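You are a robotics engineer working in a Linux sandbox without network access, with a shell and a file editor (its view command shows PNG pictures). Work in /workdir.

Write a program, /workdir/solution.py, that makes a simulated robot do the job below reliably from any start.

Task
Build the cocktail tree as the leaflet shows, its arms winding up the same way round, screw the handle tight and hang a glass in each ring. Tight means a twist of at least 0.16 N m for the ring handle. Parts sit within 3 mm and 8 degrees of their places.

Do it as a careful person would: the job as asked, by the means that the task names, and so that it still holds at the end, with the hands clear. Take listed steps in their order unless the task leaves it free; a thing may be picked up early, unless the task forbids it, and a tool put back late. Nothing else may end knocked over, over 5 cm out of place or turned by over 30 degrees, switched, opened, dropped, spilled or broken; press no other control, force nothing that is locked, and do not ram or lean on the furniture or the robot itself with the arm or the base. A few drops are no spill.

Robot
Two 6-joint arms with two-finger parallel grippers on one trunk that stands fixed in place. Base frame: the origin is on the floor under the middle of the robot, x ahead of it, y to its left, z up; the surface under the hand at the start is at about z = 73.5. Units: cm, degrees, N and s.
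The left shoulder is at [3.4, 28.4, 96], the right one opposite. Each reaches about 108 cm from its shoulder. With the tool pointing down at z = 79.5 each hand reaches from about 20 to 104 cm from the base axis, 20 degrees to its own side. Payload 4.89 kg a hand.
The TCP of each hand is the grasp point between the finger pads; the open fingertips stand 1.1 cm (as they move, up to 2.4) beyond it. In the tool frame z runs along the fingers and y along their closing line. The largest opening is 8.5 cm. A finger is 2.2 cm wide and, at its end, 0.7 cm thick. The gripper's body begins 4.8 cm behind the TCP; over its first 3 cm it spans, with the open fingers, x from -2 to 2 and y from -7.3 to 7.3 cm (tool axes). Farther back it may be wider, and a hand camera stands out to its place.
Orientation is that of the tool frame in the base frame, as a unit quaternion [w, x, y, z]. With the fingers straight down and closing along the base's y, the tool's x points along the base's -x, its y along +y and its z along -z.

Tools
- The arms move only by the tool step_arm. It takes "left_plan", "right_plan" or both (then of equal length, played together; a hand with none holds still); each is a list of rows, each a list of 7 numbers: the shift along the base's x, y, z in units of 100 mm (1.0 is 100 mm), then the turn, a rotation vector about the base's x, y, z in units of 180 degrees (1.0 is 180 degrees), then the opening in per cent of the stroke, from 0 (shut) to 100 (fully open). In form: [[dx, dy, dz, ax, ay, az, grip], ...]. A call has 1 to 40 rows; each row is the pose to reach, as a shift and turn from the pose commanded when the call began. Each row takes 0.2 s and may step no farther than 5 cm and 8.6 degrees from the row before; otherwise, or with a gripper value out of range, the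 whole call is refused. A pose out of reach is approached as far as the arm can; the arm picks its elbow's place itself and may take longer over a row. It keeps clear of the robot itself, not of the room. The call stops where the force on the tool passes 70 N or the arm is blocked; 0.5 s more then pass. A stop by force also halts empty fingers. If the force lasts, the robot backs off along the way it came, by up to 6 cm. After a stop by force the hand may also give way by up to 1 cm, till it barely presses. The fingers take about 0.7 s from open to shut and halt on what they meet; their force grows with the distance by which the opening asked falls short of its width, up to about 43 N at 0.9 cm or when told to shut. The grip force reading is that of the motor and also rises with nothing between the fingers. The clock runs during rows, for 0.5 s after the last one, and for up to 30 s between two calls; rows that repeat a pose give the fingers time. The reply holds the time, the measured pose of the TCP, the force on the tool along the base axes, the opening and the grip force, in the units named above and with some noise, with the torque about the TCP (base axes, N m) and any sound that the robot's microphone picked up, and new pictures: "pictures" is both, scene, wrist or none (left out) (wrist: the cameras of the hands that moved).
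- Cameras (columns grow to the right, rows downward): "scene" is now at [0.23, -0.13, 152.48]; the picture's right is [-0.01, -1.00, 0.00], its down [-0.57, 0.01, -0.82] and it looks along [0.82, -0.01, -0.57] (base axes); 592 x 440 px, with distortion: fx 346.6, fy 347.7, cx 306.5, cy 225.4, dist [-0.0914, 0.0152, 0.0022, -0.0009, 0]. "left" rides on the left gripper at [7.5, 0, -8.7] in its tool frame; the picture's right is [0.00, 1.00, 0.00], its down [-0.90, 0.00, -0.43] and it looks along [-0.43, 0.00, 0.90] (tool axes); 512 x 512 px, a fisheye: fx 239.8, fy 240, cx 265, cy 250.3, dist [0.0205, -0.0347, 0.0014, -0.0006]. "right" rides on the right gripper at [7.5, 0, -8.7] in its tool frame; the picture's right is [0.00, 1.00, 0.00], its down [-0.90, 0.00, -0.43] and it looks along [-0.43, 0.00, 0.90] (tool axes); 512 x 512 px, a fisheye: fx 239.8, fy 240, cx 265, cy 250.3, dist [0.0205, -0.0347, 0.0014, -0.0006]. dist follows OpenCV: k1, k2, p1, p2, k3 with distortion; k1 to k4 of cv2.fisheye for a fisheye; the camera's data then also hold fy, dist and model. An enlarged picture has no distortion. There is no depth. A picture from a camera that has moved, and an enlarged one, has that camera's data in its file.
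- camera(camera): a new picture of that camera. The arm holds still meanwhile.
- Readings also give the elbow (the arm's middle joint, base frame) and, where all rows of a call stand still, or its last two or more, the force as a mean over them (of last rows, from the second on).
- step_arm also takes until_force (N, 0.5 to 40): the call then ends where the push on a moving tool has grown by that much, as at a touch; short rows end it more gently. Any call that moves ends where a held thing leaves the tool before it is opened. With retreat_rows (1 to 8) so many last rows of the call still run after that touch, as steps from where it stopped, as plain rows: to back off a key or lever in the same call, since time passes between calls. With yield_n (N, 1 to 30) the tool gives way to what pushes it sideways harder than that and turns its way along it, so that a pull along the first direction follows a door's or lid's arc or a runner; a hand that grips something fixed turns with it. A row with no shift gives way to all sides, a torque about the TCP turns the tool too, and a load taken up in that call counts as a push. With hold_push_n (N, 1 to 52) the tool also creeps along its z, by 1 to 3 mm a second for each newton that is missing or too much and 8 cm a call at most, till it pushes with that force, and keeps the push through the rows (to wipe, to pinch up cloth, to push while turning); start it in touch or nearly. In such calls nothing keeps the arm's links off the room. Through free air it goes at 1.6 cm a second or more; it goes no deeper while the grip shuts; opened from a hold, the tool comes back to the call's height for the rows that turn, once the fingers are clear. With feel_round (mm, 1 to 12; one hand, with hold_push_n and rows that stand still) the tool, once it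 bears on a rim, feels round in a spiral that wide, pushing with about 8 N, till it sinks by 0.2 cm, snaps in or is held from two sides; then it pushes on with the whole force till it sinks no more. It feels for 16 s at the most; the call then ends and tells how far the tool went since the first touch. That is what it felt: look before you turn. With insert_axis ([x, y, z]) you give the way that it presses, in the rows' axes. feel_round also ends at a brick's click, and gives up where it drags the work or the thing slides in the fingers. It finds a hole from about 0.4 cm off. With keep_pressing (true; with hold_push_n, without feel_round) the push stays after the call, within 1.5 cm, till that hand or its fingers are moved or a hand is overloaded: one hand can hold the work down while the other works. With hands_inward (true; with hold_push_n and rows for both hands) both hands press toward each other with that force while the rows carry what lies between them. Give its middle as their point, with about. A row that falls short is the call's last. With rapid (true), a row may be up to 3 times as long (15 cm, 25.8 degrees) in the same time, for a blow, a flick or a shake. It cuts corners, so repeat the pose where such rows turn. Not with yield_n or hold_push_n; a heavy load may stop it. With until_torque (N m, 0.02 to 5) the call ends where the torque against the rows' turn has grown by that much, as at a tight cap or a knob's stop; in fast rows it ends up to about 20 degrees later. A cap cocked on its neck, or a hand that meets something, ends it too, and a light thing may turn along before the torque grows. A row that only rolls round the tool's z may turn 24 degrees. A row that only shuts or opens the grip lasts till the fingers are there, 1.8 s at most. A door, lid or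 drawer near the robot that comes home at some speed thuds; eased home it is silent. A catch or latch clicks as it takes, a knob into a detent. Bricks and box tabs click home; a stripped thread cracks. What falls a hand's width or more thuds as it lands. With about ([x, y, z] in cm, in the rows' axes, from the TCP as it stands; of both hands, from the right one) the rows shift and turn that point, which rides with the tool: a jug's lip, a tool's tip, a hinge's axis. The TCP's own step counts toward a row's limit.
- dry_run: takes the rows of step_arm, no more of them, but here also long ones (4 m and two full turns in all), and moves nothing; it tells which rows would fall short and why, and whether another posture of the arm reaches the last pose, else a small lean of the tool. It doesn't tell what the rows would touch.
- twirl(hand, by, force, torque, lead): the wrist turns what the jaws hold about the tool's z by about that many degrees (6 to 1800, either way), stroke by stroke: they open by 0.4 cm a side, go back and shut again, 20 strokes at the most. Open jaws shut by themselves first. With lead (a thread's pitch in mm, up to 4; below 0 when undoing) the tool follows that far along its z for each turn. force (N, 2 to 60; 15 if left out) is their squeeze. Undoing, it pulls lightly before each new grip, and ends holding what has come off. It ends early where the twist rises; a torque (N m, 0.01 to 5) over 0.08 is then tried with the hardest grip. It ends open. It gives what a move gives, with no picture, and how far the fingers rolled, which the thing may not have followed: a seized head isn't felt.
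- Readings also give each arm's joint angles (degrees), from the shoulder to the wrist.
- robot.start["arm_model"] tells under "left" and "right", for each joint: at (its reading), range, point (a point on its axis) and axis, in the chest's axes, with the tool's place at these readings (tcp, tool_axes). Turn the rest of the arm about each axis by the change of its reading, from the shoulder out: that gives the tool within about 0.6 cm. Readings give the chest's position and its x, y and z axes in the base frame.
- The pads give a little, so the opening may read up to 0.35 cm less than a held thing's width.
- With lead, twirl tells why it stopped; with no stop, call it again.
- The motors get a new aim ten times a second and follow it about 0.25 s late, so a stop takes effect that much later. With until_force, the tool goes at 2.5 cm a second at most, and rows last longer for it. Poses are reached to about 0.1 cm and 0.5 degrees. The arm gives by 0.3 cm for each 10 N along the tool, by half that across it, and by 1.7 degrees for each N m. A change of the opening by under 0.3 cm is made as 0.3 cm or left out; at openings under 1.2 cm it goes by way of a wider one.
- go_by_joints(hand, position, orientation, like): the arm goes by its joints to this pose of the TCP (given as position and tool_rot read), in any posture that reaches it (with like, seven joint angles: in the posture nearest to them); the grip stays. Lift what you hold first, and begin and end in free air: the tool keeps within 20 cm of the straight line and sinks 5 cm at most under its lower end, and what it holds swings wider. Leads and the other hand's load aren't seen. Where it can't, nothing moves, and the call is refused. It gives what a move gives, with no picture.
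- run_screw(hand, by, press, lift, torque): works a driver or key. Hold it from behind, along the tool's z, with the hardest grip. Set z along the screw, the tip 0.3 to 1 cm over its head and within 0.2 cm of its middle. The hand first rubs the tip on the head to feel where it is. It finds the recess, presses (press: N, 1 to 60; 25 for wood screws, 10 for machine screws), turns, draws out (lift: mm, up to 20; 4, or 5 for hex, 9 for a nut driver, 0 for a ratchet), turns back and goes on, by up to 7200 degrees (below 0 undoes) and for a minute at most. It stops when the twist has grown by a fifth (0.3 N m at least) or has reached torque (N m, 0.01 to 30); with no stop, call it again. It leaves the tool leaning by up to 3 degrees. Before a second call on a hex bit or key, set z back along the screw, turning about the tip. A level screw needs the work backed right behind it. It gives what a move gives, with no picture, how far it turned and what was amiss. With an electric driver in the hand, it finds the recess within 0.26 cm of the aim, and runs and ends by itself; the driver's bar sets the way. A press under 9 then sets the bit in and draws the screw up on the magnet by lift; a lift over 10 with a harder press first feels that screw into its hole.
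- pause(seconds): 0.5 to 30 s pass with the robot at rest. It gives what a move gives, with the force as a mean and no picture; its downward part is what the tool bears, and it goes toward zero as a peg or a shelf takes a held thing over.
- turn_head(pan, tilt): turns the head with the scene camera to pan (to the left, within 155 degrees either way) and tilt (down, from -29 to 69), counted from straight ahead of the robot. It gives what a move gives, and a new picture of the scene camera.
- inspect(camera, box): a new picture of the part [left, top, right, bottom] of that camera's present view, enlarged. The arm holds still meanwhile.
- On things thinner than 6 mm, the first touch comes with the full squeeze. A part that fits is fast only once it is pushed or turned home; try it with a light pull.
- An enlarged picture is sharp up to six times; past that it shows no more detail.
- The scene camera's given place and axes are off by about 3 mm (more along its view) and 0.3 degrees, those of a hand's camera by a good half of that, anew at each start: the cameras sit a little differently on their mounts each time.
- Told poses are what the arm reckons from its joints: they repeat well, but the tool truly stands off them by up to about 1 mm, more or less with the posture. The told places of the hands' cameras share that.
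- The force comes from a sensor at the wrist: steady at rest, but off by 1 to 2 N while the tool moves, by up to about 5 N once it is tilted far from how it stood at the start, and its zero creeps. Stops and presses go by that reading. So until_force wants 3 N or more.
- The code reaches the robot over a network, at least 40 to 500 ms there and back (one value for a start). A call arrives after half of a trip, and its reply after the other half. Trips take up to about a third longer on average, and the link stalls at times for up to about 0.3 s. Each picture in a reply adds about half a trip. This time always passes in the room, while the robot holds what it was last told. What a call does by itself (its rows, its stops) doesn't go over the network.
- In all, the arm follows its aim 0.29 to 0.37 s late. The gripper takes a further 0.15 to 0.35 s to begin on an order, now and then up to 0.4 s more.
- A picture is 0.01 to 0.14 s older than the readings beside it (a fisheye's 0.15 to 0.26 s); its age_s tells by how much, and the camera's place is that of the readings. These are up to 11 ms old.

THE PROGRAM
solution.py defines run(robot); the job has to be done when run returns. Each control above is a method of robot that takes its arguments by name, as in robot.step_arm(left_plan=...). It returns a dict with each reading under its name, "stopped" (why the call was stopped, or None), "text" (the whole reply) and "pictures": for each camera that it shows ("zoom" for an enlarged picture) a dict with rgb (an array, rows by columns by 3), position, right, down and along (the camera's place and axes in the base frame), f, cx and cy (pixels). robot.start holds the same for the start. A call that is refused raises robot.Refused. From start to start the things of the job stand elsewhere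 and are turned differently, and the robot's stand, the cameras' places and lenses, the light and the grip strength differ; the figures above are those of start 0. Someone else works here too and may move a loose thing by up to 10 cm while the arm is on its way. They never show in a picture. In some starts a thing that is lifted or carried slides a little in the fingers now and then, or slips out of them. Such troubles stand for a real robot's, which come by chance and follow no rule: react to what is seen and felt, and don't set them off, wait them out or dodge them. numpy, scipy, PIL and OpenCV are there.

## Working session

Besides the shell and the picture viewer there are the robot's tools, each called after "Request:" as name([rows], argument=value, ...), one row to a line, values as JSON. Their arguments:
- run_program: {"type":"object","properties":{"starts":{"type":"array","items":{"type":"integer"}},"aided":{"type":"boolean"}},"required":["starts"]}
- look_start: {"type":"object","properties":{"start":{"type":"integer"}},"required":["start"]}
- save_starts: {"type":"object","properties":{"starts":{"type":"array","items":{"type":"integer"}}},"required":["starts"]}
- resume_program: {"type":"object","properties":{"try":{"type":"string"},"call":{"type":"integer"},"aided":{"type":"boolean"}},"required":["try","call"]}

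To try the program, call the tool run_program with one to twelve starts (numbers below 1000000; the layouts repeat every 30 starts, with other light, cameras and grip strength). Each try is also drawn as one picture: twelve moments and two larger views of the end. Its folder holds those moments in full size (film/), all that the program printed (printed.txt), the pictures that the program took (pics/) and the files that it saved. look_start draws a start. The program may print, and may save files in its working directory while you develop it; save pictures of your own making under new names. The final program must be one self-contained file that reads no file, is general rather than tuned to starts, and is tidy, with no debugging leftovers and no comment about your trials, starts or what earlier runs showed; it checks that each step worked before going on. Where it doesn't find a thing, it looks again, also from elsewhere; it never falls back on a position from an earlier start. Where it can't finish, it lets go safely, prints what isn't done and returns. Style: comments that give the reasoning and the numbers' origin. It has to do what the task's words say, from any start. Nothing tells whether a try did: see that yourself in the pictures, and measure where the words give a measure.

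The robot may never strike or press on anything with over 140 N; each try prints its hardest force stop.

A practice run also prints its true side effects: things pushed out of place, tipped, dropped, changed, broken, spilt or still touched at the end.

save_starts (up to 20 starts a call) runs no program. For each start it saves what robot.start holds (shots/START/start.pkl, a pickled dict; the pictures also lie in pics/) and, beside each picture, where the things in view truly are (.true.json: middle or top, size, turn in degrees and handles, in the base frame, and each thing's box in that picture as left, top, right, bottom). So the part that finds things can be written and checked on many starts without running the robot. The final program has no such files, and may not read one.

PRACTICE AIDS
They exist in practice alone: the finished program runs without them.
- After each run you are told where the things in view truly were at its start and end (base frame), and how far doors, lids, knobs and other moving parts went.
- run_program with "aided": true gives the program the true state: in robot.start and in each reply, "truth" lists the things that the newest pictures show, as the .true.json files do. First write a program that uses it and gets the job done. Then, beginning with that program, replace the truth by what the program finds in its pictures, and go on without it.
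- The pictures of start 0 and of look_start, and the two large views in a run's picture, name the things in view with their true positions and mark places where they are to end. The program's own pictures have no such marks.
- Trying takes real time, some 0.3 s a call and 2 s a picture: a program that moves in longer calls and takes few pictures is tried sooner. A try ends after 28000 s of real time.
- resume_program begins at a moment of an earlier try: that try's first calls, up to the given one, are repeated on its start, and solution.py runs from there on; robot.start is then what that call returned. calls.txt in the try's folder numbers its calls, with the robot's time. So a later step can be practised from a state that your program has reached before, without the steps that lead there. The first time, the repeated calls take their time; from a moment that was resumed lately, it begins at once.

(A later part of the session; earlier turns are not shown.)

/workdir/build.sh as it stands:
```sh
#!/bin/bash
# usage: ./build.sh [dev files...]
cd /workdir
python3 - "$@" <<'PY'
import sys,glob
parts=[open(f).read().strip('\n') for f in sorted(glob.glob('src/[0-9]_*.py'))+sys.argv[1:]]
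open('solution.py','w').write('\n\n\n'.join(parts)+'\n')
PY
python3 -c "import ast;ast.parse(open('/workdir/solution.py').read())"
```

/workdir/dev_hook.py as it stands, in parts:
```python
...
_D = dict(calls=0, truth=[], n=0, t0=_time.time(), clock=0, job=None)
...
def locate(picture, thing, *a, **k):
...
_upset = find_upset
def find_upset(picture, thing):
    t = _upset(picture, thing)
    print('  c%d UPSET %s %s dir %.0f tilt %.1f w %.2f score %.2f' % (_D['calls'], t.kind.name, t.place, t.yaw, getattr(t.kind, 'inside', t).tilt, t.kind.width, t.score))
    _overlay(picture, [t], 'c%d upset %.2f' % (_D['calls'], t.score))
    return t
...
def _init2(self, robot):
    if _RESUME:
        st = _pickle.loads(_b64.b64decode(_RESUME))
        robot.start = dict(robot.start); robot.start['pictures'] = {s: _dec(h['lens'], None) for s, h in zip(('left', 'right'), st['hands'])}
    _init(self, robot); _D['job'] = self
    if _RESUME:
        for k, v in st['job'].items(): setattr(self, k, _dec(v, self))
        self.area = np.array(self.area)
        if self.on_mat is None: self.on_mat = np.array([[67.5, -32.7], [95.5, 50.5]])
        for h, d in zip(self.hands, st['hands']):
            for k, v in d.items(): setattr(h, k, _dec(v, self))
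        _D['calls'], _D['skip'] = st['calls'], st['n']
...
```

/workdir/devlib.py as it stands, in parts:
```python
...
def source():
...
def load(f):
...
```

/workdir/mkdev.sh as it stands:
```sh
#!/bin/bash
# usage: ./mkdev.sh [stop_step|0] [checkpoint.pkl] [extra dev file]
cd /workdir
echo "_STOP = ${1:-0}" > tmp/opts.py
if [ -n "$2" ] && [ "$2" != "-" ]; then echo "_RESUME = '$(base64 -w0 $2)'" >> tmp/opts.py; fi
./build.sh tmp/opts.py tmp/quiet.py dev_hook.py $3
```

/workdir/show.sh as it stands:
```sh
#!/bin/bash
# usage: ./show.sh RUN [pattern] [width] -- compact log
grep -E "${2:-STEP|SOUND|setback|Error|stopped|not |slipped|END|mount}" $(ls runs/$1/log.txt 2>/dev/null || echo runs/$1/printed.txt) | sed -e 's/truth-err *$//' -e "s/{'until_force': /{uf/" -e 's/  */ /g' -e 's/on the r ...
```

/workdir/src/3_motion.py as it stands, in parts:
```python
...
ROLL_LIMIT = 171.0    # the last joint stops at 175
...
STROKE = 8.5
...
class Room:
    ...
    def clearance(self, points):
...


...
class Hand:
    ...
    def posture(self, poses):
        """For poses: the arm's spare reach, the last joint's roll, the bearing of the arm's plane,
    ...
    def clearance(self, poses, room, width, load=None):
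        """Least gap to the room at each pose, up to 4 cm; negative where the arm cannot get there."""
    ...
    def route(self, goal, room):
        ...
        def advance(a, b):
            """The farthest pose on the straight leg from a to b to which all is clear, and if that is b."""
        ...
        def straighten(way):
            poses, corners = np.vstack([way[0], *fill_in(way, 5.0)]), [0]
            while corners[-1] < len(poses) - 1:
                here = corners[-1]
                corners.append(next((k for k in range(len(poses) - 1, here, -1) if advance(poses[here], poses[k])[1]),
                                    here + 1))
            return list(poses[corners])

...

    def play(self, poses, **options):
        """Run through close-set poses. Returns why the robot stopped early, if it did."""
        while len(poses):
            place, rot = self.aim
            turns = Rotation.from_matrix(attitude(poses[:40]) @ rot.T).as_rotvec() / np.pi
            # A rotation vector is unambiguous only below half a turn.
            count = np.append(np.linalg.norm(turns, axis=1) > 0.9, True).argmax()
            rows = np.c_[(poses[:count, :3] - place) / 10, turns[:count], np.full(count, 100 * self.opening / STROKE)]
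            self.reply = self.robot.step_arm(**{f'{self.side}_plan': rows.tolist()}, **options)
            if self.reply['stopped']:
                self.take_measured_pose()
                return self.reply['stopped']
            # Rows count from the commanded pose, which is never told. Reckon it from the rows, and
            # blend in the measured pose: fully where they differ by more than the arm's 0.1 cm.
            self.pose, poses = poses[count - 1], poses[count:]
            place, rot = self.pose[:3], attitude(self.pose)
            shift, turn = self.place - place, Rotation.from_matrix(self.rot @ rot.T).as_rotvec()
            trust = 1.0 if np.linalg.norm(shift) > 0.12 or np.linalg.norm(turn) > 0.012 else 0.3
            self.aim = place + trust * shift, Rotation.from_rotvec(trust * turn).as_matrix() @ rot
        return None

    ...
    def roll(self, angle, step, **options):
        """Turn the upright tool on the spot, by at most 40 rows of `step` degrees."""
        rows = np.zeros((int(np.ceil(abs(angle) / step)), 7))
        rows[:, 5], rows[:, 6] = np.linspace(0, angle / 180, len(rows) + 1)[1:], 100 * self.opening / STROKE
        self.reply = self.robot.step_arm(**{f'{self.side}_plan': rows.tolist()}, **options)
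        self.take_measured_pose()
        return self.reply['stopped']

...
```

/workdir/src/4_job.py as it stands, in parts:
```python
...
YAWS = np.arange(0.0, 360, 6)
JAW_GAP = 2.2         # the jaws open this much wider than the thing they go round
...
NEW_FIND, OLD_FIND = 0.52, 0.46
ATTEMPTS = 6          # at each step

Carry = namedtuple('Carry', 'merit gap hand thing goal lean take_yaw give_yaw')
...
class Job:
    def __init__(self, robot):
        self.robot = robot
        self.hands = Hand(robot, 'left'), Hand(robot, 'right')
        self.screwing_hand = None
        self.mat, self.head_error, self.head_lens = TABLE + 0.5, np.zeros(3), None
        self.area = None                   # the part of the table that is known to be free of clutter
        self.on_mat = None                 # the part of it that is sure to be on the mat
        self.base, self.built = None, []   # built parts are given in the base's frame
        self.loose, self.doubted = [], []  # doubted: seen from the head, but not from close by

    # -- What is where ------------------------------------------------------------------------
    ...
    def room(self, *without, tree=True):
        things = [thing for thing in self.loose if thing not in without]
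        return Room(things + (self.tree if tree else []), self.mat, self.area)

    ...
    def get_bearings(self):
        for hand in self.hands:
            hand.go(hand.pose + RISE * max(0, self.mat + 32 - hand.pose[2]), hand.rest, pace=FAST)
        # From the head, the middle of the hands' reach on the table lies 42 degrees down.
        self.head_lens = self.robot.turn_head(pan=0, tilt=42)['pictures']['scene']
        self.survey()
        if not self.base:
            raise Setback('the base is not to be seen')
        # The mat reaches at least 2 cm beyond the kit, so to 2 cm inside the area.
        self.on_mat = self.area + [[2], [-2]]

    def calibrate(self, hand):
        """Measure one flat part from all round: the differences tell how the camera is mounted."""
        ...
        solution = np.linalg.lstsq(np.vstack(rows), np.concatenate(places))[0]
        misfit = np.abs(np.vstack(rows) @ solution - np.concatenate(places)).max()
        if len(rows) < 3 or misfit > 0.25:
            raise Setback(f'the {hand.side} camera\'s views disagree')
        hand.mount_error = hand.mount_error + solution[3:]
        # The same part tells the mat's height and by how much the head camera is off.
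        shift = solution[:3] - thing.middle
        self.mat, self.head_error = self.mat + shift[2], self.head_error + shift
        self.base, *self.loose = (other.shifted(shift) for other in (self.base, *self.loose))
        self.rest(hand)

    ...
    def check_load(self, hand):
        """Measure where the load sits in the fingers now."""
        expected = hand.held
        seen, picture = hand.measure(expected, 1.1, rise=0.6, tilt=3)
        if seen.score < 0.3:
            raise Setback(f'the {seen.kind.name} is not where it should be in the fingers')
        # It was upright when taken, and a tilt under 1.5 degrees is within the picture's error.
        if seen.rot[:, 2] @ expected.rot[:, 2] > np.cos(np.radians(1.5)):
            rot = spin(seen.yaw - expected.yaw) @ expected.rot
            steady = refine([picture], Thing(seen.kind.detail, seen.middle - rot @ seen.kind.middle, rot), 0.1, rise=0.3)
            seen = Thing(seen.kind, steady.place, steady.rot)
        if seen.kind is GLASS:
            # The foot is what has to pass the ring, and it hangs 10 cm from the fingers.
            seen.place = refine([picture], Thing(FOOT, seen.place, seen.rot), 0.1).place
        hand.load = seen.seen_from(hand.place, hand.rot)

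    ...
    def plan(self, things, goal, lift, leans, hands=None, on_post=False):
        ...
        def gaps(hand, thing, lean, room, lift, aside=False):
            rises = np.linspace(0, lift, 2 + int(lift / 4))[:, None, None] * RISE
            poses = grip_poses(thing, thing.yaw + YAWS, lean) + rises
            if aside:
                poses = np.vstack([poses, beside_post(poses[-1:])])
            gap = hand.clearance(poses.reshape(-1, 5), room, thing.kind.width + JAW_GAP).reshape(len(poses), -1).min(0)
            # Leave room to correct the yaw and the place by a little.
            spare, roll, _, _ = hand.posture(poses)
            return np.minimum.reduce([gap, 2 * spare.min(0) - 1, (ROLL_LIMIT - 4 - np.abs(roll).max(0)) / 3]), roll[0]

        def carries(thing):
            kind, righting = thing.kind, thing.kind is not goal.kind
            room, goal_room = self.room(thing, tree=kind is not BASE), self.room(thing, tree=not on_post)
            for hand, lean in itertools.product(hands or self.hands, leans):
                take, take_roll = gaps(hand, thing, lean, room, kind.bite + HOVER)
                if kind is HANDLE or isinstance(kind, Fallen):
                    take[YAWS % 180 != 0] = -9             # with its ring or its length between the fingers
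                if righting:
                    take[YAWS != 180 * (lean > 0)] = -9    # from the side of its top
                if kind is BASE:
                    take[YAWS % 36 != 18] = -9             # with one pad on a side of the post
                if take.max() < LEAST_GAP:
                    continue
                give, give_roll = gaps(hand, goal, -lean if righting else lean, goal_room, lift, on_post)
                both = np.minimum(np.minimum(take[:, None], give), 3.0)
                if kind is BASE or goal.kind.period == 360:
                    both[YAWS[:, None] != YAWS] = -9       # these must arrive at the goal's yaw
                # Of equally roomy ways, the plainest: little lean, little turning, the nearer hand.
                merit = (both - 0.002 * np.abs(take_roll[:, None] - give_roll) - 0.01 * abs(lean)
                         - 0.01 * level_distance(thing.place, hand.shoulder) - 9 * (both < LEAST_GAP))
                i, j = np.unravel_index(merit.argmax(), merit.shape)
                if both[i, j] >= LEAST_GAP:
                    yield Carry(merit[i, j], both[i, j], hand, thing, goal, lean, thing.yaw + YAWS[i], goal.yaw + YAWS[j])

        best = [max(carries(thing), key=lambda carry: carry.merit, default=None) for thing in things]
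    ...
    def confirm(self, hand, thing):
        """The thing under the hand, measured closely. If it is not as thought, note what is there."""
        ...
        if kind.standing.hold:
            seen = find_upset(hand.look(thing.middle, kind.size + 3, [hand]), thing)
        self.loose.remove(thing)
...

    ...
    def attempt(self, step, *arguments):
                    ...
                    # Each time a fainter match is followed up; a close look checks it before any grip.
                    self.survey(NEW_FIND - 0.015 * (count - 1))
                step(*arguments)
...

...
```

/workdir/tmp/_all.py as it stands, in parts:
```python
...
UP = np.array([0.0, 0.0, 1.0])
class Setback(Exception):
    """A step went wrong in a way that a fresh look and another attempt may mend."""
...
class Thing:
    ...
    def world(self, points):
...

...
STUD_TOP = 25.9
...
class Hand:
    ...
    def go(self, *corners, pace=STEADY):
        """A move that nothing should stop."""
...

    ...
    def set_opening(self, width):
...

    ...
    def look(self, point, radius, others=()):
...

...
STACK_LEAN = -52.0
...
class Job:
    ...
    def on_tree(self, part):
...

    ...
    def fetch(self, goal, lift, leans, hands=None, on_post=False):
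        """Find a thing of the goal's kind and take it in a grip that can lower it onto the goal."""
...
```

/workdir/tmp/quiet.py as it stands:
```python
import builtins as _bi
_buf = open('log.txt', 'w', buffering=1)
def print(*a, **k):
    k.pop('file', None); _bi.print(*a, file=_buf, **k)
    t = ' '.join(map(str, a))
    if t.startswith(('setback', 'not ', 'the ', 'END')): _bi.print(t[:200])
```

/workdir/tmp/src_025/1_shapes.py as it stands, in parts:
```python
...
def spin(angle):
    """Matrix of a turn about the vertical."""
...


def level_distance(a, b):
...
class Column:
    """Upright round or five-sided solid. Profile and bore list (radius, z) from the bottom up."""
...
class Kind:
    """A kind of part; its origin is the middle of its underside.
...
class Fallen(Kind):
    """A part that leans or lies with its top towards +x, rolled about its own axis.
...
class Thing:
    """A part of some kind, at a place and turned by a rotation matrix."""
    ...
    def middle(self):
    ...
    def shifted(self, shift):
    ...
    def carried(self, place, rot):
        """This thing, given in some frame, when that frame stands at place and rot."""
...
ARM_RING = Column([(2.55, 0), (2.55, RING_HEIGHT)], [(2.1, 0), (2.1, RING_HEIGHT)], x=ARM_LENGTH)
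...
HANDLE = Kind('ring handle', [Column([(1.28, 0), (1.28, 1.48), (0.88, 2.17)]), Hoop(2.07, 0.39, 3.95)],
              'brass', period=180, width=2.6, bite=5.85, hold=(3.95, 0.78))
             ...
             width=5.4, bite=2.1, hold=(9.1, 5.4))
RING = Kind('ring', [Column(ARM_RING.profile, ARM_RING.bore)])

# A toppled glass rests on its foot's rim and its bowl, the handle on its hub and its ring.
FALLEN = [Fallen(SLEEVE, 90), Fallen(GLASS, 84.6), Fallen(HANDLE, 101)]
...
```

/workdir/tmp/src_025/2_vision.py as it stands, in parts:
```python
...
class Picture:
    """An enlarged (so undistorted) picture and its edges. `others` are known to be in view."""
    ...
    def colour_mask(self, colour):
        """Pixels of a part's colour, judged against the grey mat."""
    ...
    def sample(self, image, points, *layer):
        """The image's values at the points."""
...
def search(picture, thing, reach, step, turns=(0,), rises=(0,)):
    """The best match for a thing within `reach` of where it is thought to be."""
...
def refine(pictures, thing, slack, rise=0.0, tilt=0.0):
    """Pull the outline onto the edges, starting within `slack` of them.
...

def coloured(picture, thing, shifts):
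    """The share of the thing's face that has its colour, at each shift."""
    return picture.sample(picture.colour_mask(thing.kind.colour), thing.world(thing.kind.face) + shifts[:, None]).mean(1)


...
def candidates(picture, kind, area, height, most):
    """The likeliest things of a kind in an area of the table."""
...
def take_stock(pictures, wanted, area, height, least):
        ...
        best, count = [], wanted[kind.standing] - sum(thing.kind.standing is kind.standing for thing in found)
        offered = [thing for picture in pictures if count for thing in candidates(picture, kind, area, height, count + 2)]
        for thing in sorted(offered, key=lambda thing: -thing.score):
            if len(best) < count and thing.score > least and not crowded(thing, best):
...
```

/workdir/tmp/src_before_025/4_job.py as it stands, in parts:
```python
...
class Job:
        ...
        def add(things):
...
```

View /workdir/tmp/m.png

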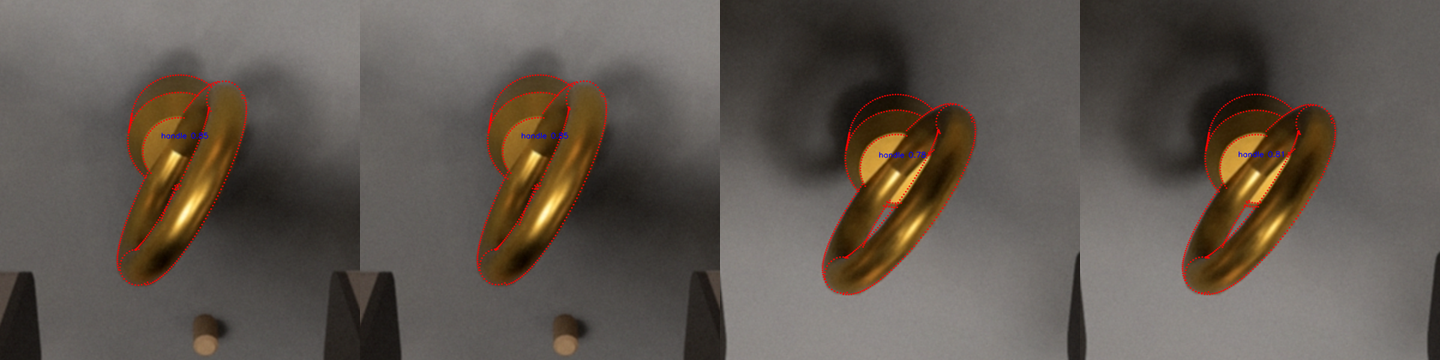

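```bash
cd /workdir && python3 - <<'E'
p='src/2_vision.py'; s=open(p).read()
old=s[s.index("def find_upset("):s.index("def coloured(")]
new='''def find_upset(picture, thing, height):
    """Search a close picture for a thing that may rest near its place, at this height, in any way."""
    standing, place, tries = thing.kind.standing, [*thing.middle[:2], height], []
    for tilt, roll in itertools.product(range(12, 109, 12), range(0, standing.period or 1, 30)):
        kind = Fallen(standing, tilt, roll)
        turns = np.linspace(0, 360, 1 + int(24 * np.sin(np.radians(tilt))), endpoint=False)
        tries.append(search(picture, Thing(kind, place), 2.5 + level_distance(kind.middle, 0), 0.4, turns))
    fits = [refine([picture], refine([picture], seen, 0.3, 0.3, 8), 0.12, 0.3, 8)
            for seen in sorted(tries, key=lambda seen: -seen.score)[:8]]
    seen = max(fits, key=lambda seen: seen.score)
    part = seen.kind.inside.carried(seen.place, seen.rot)
    upright = locate(picture, Thing(standing, place), 2.5, standing.period / 2)
    if part.tilt < 5 or upright.score > seen.score:
        return upright
    roll, tilt, direction = Rotation.from_matrix(part.rot).as_euler('zyz', degrees=True)
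    kind = Fallen(standing, tilt, roll)
    return Thing(kind, part.place - spin(direction) @ kind.inside.place, spin(direction), seen.score)


'''
s=s.replace(old,new); open(p,'w').write(s)
p='src/1_shapes.py'; s=open(p).read()
s=s.replace("RING = Kind('ring', [Column(ARM_RING.profile, ARM_RING.bore)])\n","RING = Kind('ring', [Column(ARM_RING.profile, ARM_RING.bore)])\nPEG = Kind('peg', [Column([(0.35, 0), (0.35, 1)])])    # fixed in the mat; the handle comes standing on it\n")
open(p,'w').write(s)
p='src/4_job.py'; s=open(p).read()
def rep(a,b):
    global s
    assert a in s,a
    s=s.replace(a,b)
rep("find_upset(hand.look(thing.middle, kind.size + 3, [hand]), thing)","find_upset(hand.look(thing.middle, kind.size + 3, [hand]), thing, self.mat)")
rep("        self.loose, self.doubted = [], []  # doubted: seen from the head, but not from close by\n","        self.loose, self.pegs = [], []\n        self.doubted = []                  # seen from the head, but not from close by\n")
rep("things = [thing for thing in self.loose if thing not in without]","things = [thing for thing in self.loose + self.pegs if thing not in without]")
rep("        self.on_mat = self.area + [[2], [-2]]\n","        self.on_mat = self.area + [[2], [-2]]\n        self.pegs = [Thing(PEG, thing.place) for thing in self.loose if thing.kind is HANDLE]\n")
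rep("        self.base, *self.loose = (other.shifted(shift) for other in (self.base, *self.loose))\n","        for other in (self.base, *self.loose, *self.pegs):\n            other.place += shift\n")
rep("ATTEMPTS = 6 ","ATTEMPTS = 8 ")
rep("NEW_FIND - 0.015 * (count - 1)","NEW_FIND - 0.01 * (count - 1)")
open(p,'w').write(s)
p='dev_hook.py'; s=open(p).read()
rep("def find_upset(picture, thing):\n    t = _upset(picture, thing)","def find_upset(picture, thing, h):\n    t = _upset(picture, thing, h)")
rep("RING)}","RING, PEG)}")
rep("        self.area = np.array(self.area)\n","        self.area = np.array(self.area)\n        if not self.pegs: self.pegs = [Thing(PEG, [69.8, 43.4, self.mat])]\n")
open(p,'w').write(s)
E
cat > tmp/u1.py <<'E'
import sys,pickle,json,time; sys.path.insert(0,'/workdir')
import devlib
S=devlib.source(); globals().update(vars(S))
for n,pl in (('346',[72.26,37.7,74.37]),('358',[72.28,37.78,74.37])):
    p=Picture(devlib.load(f'runs/030_start39/pics/{n}_zoom'),np.zeros(3)); t0=time.time()
    t=find_upset(p,Thing(HANDLE,pl,spin(107)),74.15)
    print(n,t.kind.name,t.place.round(2),round(t.yaw),getattr(t.kind,'inside',t).tilt,t.score,time.time()-t0)
E
python3 tmp/u1.py; grep -n -B3 -A12 UPSET runs/02[4-7]*/printed.txt | grep -E "UPSET|TAKE|SEE" | cut -c1-200 | head
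```

```text
346 ring handle [72.45 37.2  74.15] 77 1.2074182697257333e-06 0.8406593406593407 6.749089956283569
358 ring handle [72.21 37.64 74.15] 77 1.4787793334710982e-06 0.7794871794871795 6.88274884223938
```

```bash
cd /workdir && cat > tmp/x4.py <<'E'
_th = Job.thread
def _th2(self, part):
    if not _D.get('dropped'):
        _D['dropped'] = True
        carry = self.fetch(self.on_tree(part), STUD_TOP + 0.7 - part.place[2], [STACK_LEAN], on_post=True)
        hand = carry.hand
        hand.go(hand.pose + [0, 0, -3, 0, 30])
        hand.set_opening(7)
        raise Setback('dev: dropped')
    _th(self, part)
_th2.__name__ = 'thread'
Job.thread = _th2
E
./mkdev.sh 7 runs/028_start39/ck_046.pkl tmp/x4.py
```

```text
(no output)
```

Request:
resume_program(try="028_start39", call=46)

```text
start 39: the program ran to its end; ended at 329 s after 98 calls; force stops 0; side effects: none; picture: runs/031_start39/film.png
truly, at the start (base frame, cm): long sleeve middle [90.3, -4.5, 78.1], turned -90.0 degrees; ring arm middle [90.8, 27.2, 75.4], turned 90.0 degrees; cordial glass middle [90.8, -18.0, 79.4], turned -90.0 degrees; short spacer middle [82.8, -4.0, 74.9], turned -90.0 degrees; ring arm middle [81.8, 27.2, 75.4], turned 90.0 degrees; cordial glass middle [90.8, -28.0, 79.4], turned -90.0 degrees; short spacer middle [75.8, -4.0, 74.9], turned -90.0 degrees; ring arm middle [72.8, 27.2, 75.4], turned 90.0 degrees; cordial glass middle [81.3, -18.5, 79.4], turned -90.0 degrees; short spacer middle [75.8, -10.5, 74.9], turned -90.0 degrees; ring arm middle [87.8, 42.2, 75.4], turned 90.0 degrees; cordial glass middle [81.3, -28.5, 79.4], turned -90.0 degrees; short spacer middle [82.8, -10.5, 74.9], turned -90.0 degrees; ring arm middle [78.8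, 42.2, 75.4], turned 90.0 degrees; cordial glass middle [72.3, -23.0, 79.4], turned -90.0 degrees; top collar middle [90.3, -11.0, 74.8], turned -90.0 degrees
truly, at the end (base frame, cm): long sleeve middle [83.6, 10.4, 80.8], turned -120.0 degrees; ring arm middle [90.8, 27.2, 75.4], turned 90.0 degrees; cordial glass middle [90.8, -18.0, 79.4], turned -90.0 degrees; short spacer middle [83.5, 10.5, 87.1], turned -83.0 degrees; ring arm middle [78.9, 10.6, 85.5], turned 179.0 degrees; cordial glass middle [90.8, -28.0, 79.4], turned -90.0 degrees; short spacer middle [75.8, -4.0, 74.9], turned -90.0 degrees; ring arm middle [72.8, 27.2, 75.4], turned 90.0 degrees; cordial glass middle [81.3, -18.5, 79.4], turned -90.0 degrees; short spacer middle [75.8, -10.5, 74.9], turned -90.0 degrees; ring arm middle [87.8, 42.2, 75.4], turned 90.0 degrees; cordial glass middle [81.3, -28.5, 79.4], turned -90.0 degrees; short spacer middle [82.8, -10.5, 74.9], turned -90.0 degrees; ring arm middle [78.8, 42.2, 75.4], turned 90.0 degrees; cordial glass middle [72.3, -23.0, 79.4], turned -90.0 degrees; top collar middle [90.3, -11.0, 74.8], turned -90.0 degrees
setback: dev: dropped
the long sleeve has slipped out of the fingers
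END calls 144 clock 329 real 447
```

```bash
cd /workdir && ./show.sh 031_start39 "STEP|STOCK|SEE|UPSET|TAKE|setback|LOAD|SCREW|stopped|not seen" 175 | head -40
```

```text
STEP 5 thread long sleeve [call 46, clock 0, real 105]
 c51 STOCK 2.8s kept 17 (min 0.49) new: 
 TAKE right long sleeve [90.5 -4.62 74.37] -> long sleeve [83.55 10.47 77.02] lean -52 yaw 156->528 gap 3.0
 c53 SEE long sleeve [90.34 -4.59 74.37] yaw 0.0 tilt 0.0 score 0.96 moved [-0.16 0.03 0. ] 0.0 
setback: dev: dropped
 c63 SEE tree [83.65 10.51 74.37] yaw 180.0 score 0.81 was [83.55 10.47 74.37] 180.0 1.1s
 c66 STOCK 6.5s kept 16 (min 0.46) new: Fsle(95.1,-3.8,-3|0.73)
 c69 STOCK 5.7s kept 17 (min 0.47) new: 
 TAKE right fallen long sleeve [95.06 -3.81 74.37] -> fallen long sleeve [72.28 2.37 74.37] lean -34 yaw 177->120 gap 1.5
 c72 SEE fallen long sleeve [95.04 -3.75 74.2 ] yaw -2.5 tilt 0.4 score 0.95 moved [-0.02 0.06 -0.17] 0.2 
 c77 r [ 72.06 2.75 77.01 119.81 -34.22] n7 {uf4.0} e[-0.01 0.06 0.33] F[-1.2 0.7 2.7] T[ 0.06 -0.08 0.07] w3.20/24 stop 7  FORCE; 
 c83 STOCK 2.8s kept 17 (min 0.47) new: 
 TAKE right fallen long sleeve [72.18 2.44 74.37] -> long sleeve [72.28 2.37 74.37] lean -45 yaw -61->324 gap 2.5
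 c85 SEE fallen long sleeve [72.28 2.38 74.18] yaw -60.7 tilt 0.9 score 0.90 moved [ 0.1 -0.06 -0.2 ] -0.1 
 c90 r [ 71.11 3.22 80.9 -36. 45.64] n7 {uf4.0} e[ 0.06 -0.04 0.65] F[-1.8 0.3 3.3] T[0.08 0.01 0.06] w3.20/24 stop 7  FORCE; 
 c96 STOCK 3.4s kept 17 (min 0.48) new: 
 TAKE left long sleeve [72.42 2.27 74.37] -> long sleeve [83.55 10.47 77.02] lean -52 yaw 90->456 gap 3.0
 c98 SEE long sleeve [72.3 2.17 74.37] yaw 54.1 tilt 0.0 score 0.91 moved [-0.12 -0.1 0. ] 0.0 
 c103 SEE long sleeve [ 83.86 7.56 100.99] yaw 60.3 tilt 0.2 score 0.86 moved [ 0. -0.05 0.02] -0.0 
 LOAD long sleeve shift [0.03 0.03 0.01] turn [-0. 0. 0.] held [ 83.83 7.59 100.99] err 
 c104 SEE post [83.59 10.39 74.37] yaw 179.9 tilt 0.0 score 0.76 moved [ 0.04 -0.09 0. ] -0.1 
 c106 l [ 83.5 11.57 83.95 96. -51.9 ] n31 {uf7} e[ 0.01 -0.06 0.51] F[0.8 1.5 6. ] T[ 0.49 0.12 -0.1 ] w3.04/24 stop 31  FORCE; 
STEP 6 thread ring arm [call 108, clock 246, real 308]
 c112 STOCK 2.6s kept 16 (min 0.48) new: 
 TAKE right ring arm [81.8 22.59 74.37] -> ring arm [83.59 10.39 84.52] lean -52 yaw 168->258 gap 1.7
 c115 SEE hub [81.82 22.41 74.37] yaw 90.2 tilt 0.0 score 0.91 moved [ 0.02 -0.18 0. ] 0.5 
 c122 SEE hub [ 84.22 13.07 101.06] yaw 179.8 tilt 0.6 score 0.90 moved [ 0.06 -0.22 0.02] -0.2 
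 LOAD ring arm shift [-0.11 0.1 -0.17] turn [ 0.02 0. -0.02] held [ 84.21 13.06 101.05] err 
 c123 SEE post [83.64 10.43 74.37] yaw 179.8 tilt 0.0 score 0.60 moved [0.04 0.05 0. ] -0.2 
 c125 r [ 83.34 9.51 87.02 -102.31 -51.89] n22 {uf7} e[0. 0.01 0.54] F[-0.5 0.1 -1.1] T[ 0.22 -0.08 -0.08] w3.17/24 stop 22  FORCE; 
STEP 7 thread short spacer [call 127, clock 291, real 390]
 c131 STOCK 2.5s kept 15 (min 0.48) new: 
 TAKE right short spacer [82.88 -4.14 74.37] -> short spacer [83.64 10.43 86.52] lean -52 yaw 168->174 gap 1.5
 c134 SEE short spacer [82.84 -4.09 74.37] yaw -0.0 tilt 0.0 score 0.83 moved [-0.04 0.05 0. ] -0.0 
 c139 SEE short spacer [ 86.54 10.03 100.95] yaw 5.8 tilt 0.6 score 0.81 moved [ 0.03 -0.11 -0.01] 0.0 
 LOAD short spacer shift [0.01 0.1 0.03] turn [ 0. -0. -0.] held [ 86.54 10.03 100.96] err 
 c140 SEE post [83.61 10.44 74.37] yaw 179.1 tilt 0.0 score 0.56 moved [-0.02 0.01 0. ] -0.6 
 c142 r [ 82.48 10.67 88.41 173.76 -51.89] n19 {uf7} e[-0.01 -0.02 0.51] F[-2.2 0.6 3.4] T[-0.05 0.07 -0.06] w3.14/24 stop 19  FORCE; 
```

```bash
cd /workdir && ./build.sh && python3 - <<'E'
import ast,re,collections
s=open('solution.py').read(); t=ast.parse(s)
defs=set()
for n in ast.walk(t):
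    if isinstance(n,(ast.FunctionDef,ast.ClassDef)): defs.add(n.name)
    if isinstance(n,ast.Name) and isinstance(n.ctx,ast.Store): defs.add(n.id)
    if isinstance(n,ast.Attribute) and isinstance(n.ctx,ast.Store): defs.add(n.attr)
    if isinstance(n,ast.alias): defs.add((n.asname or n.name).split('.')[0])
    if isinstance(n,ast.arg): defs.add(n.arg)
uses=collections.Counter()
for n in ast.walk(t):
    if isinstance(n,ast.Name) and isinstance(n.ctx,ast.Load): uses[n.id]+=1
    if isinstance(n,ast.Attribute) and isinstance(n.ctx,ast.Load): uses[n.attr]+=1
print('unused',[d for d in defs if not uses[d]])
# unused locals
for f in ast.walk(t):
    if isinstance(f,ast.FunctionDef):
        st={n.id for n in ast.walk(f) if isinstance(n,ast.Name) and isinstance(n.ctx,ast.Store)}|{a.arg for a in f.args.args}
        ld={n.id for n in ast.walk(f) if isinstance(n,ast.Name) and isinstance(n.ctx,ast.Load)}
        u=st-ld-{'_','self'}
        if u: print(f.name,u)
L=s.split('\n'); print(len(L), collections.Counter(min(len(l)//10*10,130) for l in L if len(l)>=100))
for i,l in enumerate(L):
    if len(l)>116: print(i+1,len(l),l.strip()[:100])
E
grep -h "c[0-9]* STOCK.*kept 0" runs/02[5-8]*/printed.txt | python3 -c "
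import sys,re
for l in sys.stdin:
    f=re.findall(r'(\w+)\([^)]*\|([\d.]+)\)',l); print(len(f),sorted((float(b),a) for a,b in f)[:3])"
```

```text
unused ['run', '_']
edges {'eye'}
1625 Counter({100: 81, 110: 26, 120: 4})
554 121 return picture.sample(picture.colour_mask(thing.kind.colour), thing.world(thing.kind.face) + shifts[
601 122 offered = [thing for picture in pictures if count for thing in candidates(picture, kind, area, heigh
848 118 corners.append(next((k for k in range(len(poses) - 1, here, -1) if advance(poses[here], poses[k])[1]
871 118 rows = np.c_[(poses[:count, :3] - place) / 10, turns[:count], np.full(count, 100 * self.opening / ST
1174 121 steady = refine([picture], Thing(seen.kind.detail, seen.middle - rot @ seen.kind.middle, rot), 0.1, 
1197 119 gap = hand.clearance(poses.reshape(-1, 5), room, thing.kind.width + JAW_GAP).reshape(len(poses), -1)
1200 118 return np.minimum.reduce([gap, 2 * spare.min(0) - 1, (ROLL_LIMIT - 4 - np.abs(roll).max(0)) / 3]), r
1224 122 yield Carry(merit[i, j], both[i, j], hand, thing, goal, lean, thing.yaw + YAWS[i], goal.yaw + YAWS[j
17 [(0.58, 'gla'), (0.59, 'gla'), (0.6, 'gla')]
17 [(0.58, 'gla'), (0.58, 'gla'), (0.58, 'gla')]
17 [(0.58, 'gla'), (0.59, 'arm'), (0.59, 'gla')]
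17 [(0.59, 'gla'), (0.6, 'arm'), (0.6, 'gla')]
17 [(0.59, 'gla'), (0.59, 'gla'), (0.6, 'arm')]
1 [(0.6, 'Fgla')]
17 [(0.56, 'gla'), (0.56, 'gla'), (0.58, 'gla')]
17 [(0.55, 'gla'), (0.55, 'gla'), (0.55, 'gla')]
17 [(0.57, 'gla'), (0.58, 'gla'), (0.58, 'gla')]
17 [(0.57, 'gla'), (0.58, 'gla'), (0.58, 'gla')]
17 [(0.58, 'gla'), (0.59, 'gla'), (0.6, 'arm')]
17 [(0.58, 'gla'), (0.59, 'gla'), (0.59, 'gla')]
17 [(0.58, 'gla'), (0.59, 'gla'), (0.6, 'arm')]
```

```bash
cd /workdir && python3 - <<'E'
def edit(p,*pairs):
    s=open(p).read()
    for a,b in pairs:
        assert s.count(a)==1,a
        s=s.replace(a,b)
    open(p,'w').write(s)
edit('src/2_vision.py',
("    return picture.sample(picture.colour_mask(thing.kind.colour), thing.world(thing.kind.face) + shifts[:, None]).mean(1)\n",
 "    faces = thing.world(thing.kind.face) + shifts[:, None]\n    return picture.sample(picture.colour_mask(thing.kind.colour), faces).mean(1)\n"),
("        offered = [thing for picture in pictures if count for thing in candidates(picture, kind, area, height, count + 2)]\n",
 "        offered = [thing for picture in pictures if count\n                   for thing in candidates(picture, kind, area, height, count + 2)]\n"))
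edit('src/3_motion.py',
("""                corners.append(next((k for k in range(len(poses) - 1, here, -1) if advance(poses[here], poses[k])[1]),
                                    here + 1))
""","""                in_line = (k for k in range(len(poses) - 1, here, -1) if advance(poses[here], poses[k])[1])
                corners.append(next(in_line, here + 1))
"""),
("""            rows = np.c_[(poses[:count, :3] - place) / 10, turns[:count], np.full(count, 100 * self.opening / STROKE)]
            self.reply = self.robot.step_arm(**{f'{self.side}_plan': rows.tolist()}, **options)
""","""            self.send((poses[:count, :3] - place) / 10, turns[:count], **options)
"""),
("""    def play(self, poses, **options):
""","""    def send(self, shifts, turns, **options):
        rows = np.c_[shifts, turns, np.full(len(shifts), 100 * self.opening / STROKE)]
        self.reply = self.robot.step_arm(**{f'{self.side}_plan': rows.tolist()}, **options)

    def play(self, poses, **options):
"""),
("""        rows = np.zeros((int(np.ceil(abs(angle) / step)), 7))
        rows[:, 5], rows[:, 6] = np.linspace(0, angle / 180, len(rows) + 1)[1:], 100 * self.opening / STROKE
        self.reply = self.robot.step_arm(**{f'{self.side}_plan': rows.tolist()}, **options)
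""","""        turns = np.linspace(0, UP * angle / 180, 1 + int(np.ceil(abs(angle) / step)))[1:]
        self.send(np.zeros_like(turns), turns, **options)
"""))
edit('src/4_job.py',
("""            steady = refine([picture], Thing(seen.kind.detail, seen.middle - rot @ seen.kind.middle, rot), 0.1, rise=0.3)
""","""            steady = Thing(seen.kind.detail, seen.middle - rot @ seen.kind.middle, rot)
            steady = refine([picture], steady, 0.1, rise=0.3)
"""),
("""            gap = hand.clearance(poses.reshape(-1, 5), room, thing.kind.width + JAW_GAP).reshape(len(poses), -1).min(0)
            # Leave room to correct the yaw and the place by a little.
            spare, roll, _, _ = hand.posture(poses)
            return np.minimum.reduce([gap, 2 * spare.min(0) - 1, (ROLL_LIMIT - 4 - np.abs(roll).max(0)) / 3]), roll[0]
""","""            gap = hand.clearance(poses.reshape(-1, 5), room, thing.kind.width + JAW_GAP).reshape(len(poses), -1)
            # Leave room to correct the yaw and the place by a little.
            spare, roll, _, _ = hand.posture(poses)
            return np.min([gap, 2 * spare - 1, (ROLL_LIMIT - 4 - np.abs(roll)) / 3], axis=(0, 1)), roll[0]
"""),
("""                    yield Carry(merit[i, j], both[i, j], hand, thing, goal, lean, thing.yaw + YAWS[i], goal.yaw + YAWS[j])
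""","""                    yield Carry(merit[i, j], both[i, j], hand, thing, goal, lean,
                                thing.yaw + YAWS[i], goal.yaw + YAWS[j])
"""))
E
./build.sh; awk 'length>116{print FILENAME": "FNR": "length}' src/*.py; cat tmp/mock.py | head -70; cat tmp/sum.sh
```

```text
"""Mock run of the job with perfect perception: checks plans (and routes) after a push."""
import sys,time
sys.path.insert(0,'/workdir')
from devlib import *
from scipy.spatial.transform import Rotation
np.set_printoptions(precision=1,suppress=True,linewidth=200)
S=source()
ROUTES=True
def setpose(h,p):
    h.pose=np.array(p);h.reply=dict(h.reply);h.reply[h.side+'_position']=p[:3].copy()
    h.reply[h.side+'_tool_rot']=np.roll(Rotation.from_matrix(S.attitude(h.pose)).as_quat(),1)
def play(h,poses,**o):
    sp,roll,_,_=h.posture(poses)
    if sp.min()<0 or abs(roll).max()>174: LOG.append('UNREACH %s %s'%(h.side,poses[sp.argmin()]))
    setpose(h,poses[-1])
S.Hand.play=play
S.Hand.grips=property(lambda h:True)
_route=S.Hand.route
def route(h,goal,room):
    if not ROUTES: setpose(h,h.unwound(goal));return []
    t=time.time();r=_route(h,goal,room)
    if time.time()-t>8: LOG.append('slowroute %.0f'%(time.time()-t))
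    return r
S.Hand.route=route
S.Hand.measure=lambda h,t,*a,**k:(S.Thing(t.kind,t.place,t.rot,.8),None)
for n in ('survey','check_load','find_post','find_tree'): setattr(S.Job,n,lambda *a,**k:None)
S.Job.confirm=lambda J,h,t:t
def lower(J,h,goal,yaw=None,force=0): h.go(h.pose_for(goal,yaw));return 0
S.Job.lower=lower
def start_handle(J):
    part=S.Thing(S.HANDLE,S.UP*S.STACK_TOP)
    h=J.fetch(J.on_tree(part),S.STUD_TOP+.7-S.STACK_TOP,[0],[J.screwing_hand],True).hand
    yaw=h.posture(S.grip_poses(J.on_tree(part),0,0))[2]+160
    J.bring_over_post(h,part,yaw,np.zeros(3));lower(J,h,J.on_tree(part),yaw);J.built.append(part);h.load=None;h.set_opening(S.RING_CLEARED)
S.Job.start_handle=start_handle
_take=S.Job.take
def take(J,c):
    LOG.append('%s:%s(%.0f,%.0f)%s l%.0f g%.1f'%(c.hand.side[0],c.thing.kind.name.split()[-1][:3]+'F'*isinstance(c.thing.kind,S.Fallen),*c.thing.place[:2],'' if S.level_distance(c.goal.place,J.base.place)<10 else '>(%.0f,%.0f)%s'%(*c.goal.place[:2],'F'*isinstance(c.goal.kind,S.Fallen)),c.lean,c.gap));_take(J,c)
S.Job.take=take
LOG=[]
def steps(J):
    parts=S.stack_places()
    st=[(J.thread,p) for p in parts]+[(J.start_handle,)]+[(J.hang_glass,p) for p in parts if p.kind is S.ARM]
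    return st[len(J.built):]
def load_job(ck):
    J=from_ck(S,ck)
    for h in J.hands: h.load=None;setpose(h,h.rest)
    return J
def finish(J,until=None):
    del LOG[:]
    for st in steps(J):
        try: st[0](*st[1:])
        except S.Setback as e: return 'FAIL %s'%e
        if until and until(J): break
    return 'ok'
def push(J,thing,direction,dist,fall):
    """returns the moved thing or None if it collides / leaves the table"""
    d=S.heading(float(direction))
    if fall:
        kind=[k for k in S.FALLEN if k.standing is thing.kind][0]
        new=S.Thing(kind,thing.place,S.spin(direction+180.))
        new=new.shifted((thing.place+dist*d-new.middle)*[1,1,0])
    else: new=thing.shifted(dist*d)
    sk=new.skin
    if sk[:,0].min()<60 or sk[:,0].max()>101 or sk[:,1].min()<-40 or sk[:,1].max()>55: return None
    room=J.room(thing)
    for s in np.linspace(.3,1,5):
        if room.nearest.query(thing.shifted(s*dist*d).skin)[0].min()<.6: return None
    if room.nearest.query(sk)[0].min()<.6: return None
    J.loose.remove(thing);J.note([new])
#!/bin/bash
cat "$@" | awk '{k=$1" "$2; if($0~/FAIL/)f[k]++; n[k]++} END{for(k in n) print k, n[k], "fail", f[k]+0}'
cat "$@" | grep FAIL | sed 's/there is no.*its place//' | cut -c1-150 | head -${N:-12}
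cat "$@" | awk '{t=$NF+0; if(t>m)m=t} END{print "max secs",m}'
```

```bash
cd /workdir && cp -r src tmp/src_032 && ./mkdev.sh && grep -c skip_tighten solution.py; nproc
```

```text
0
2
```

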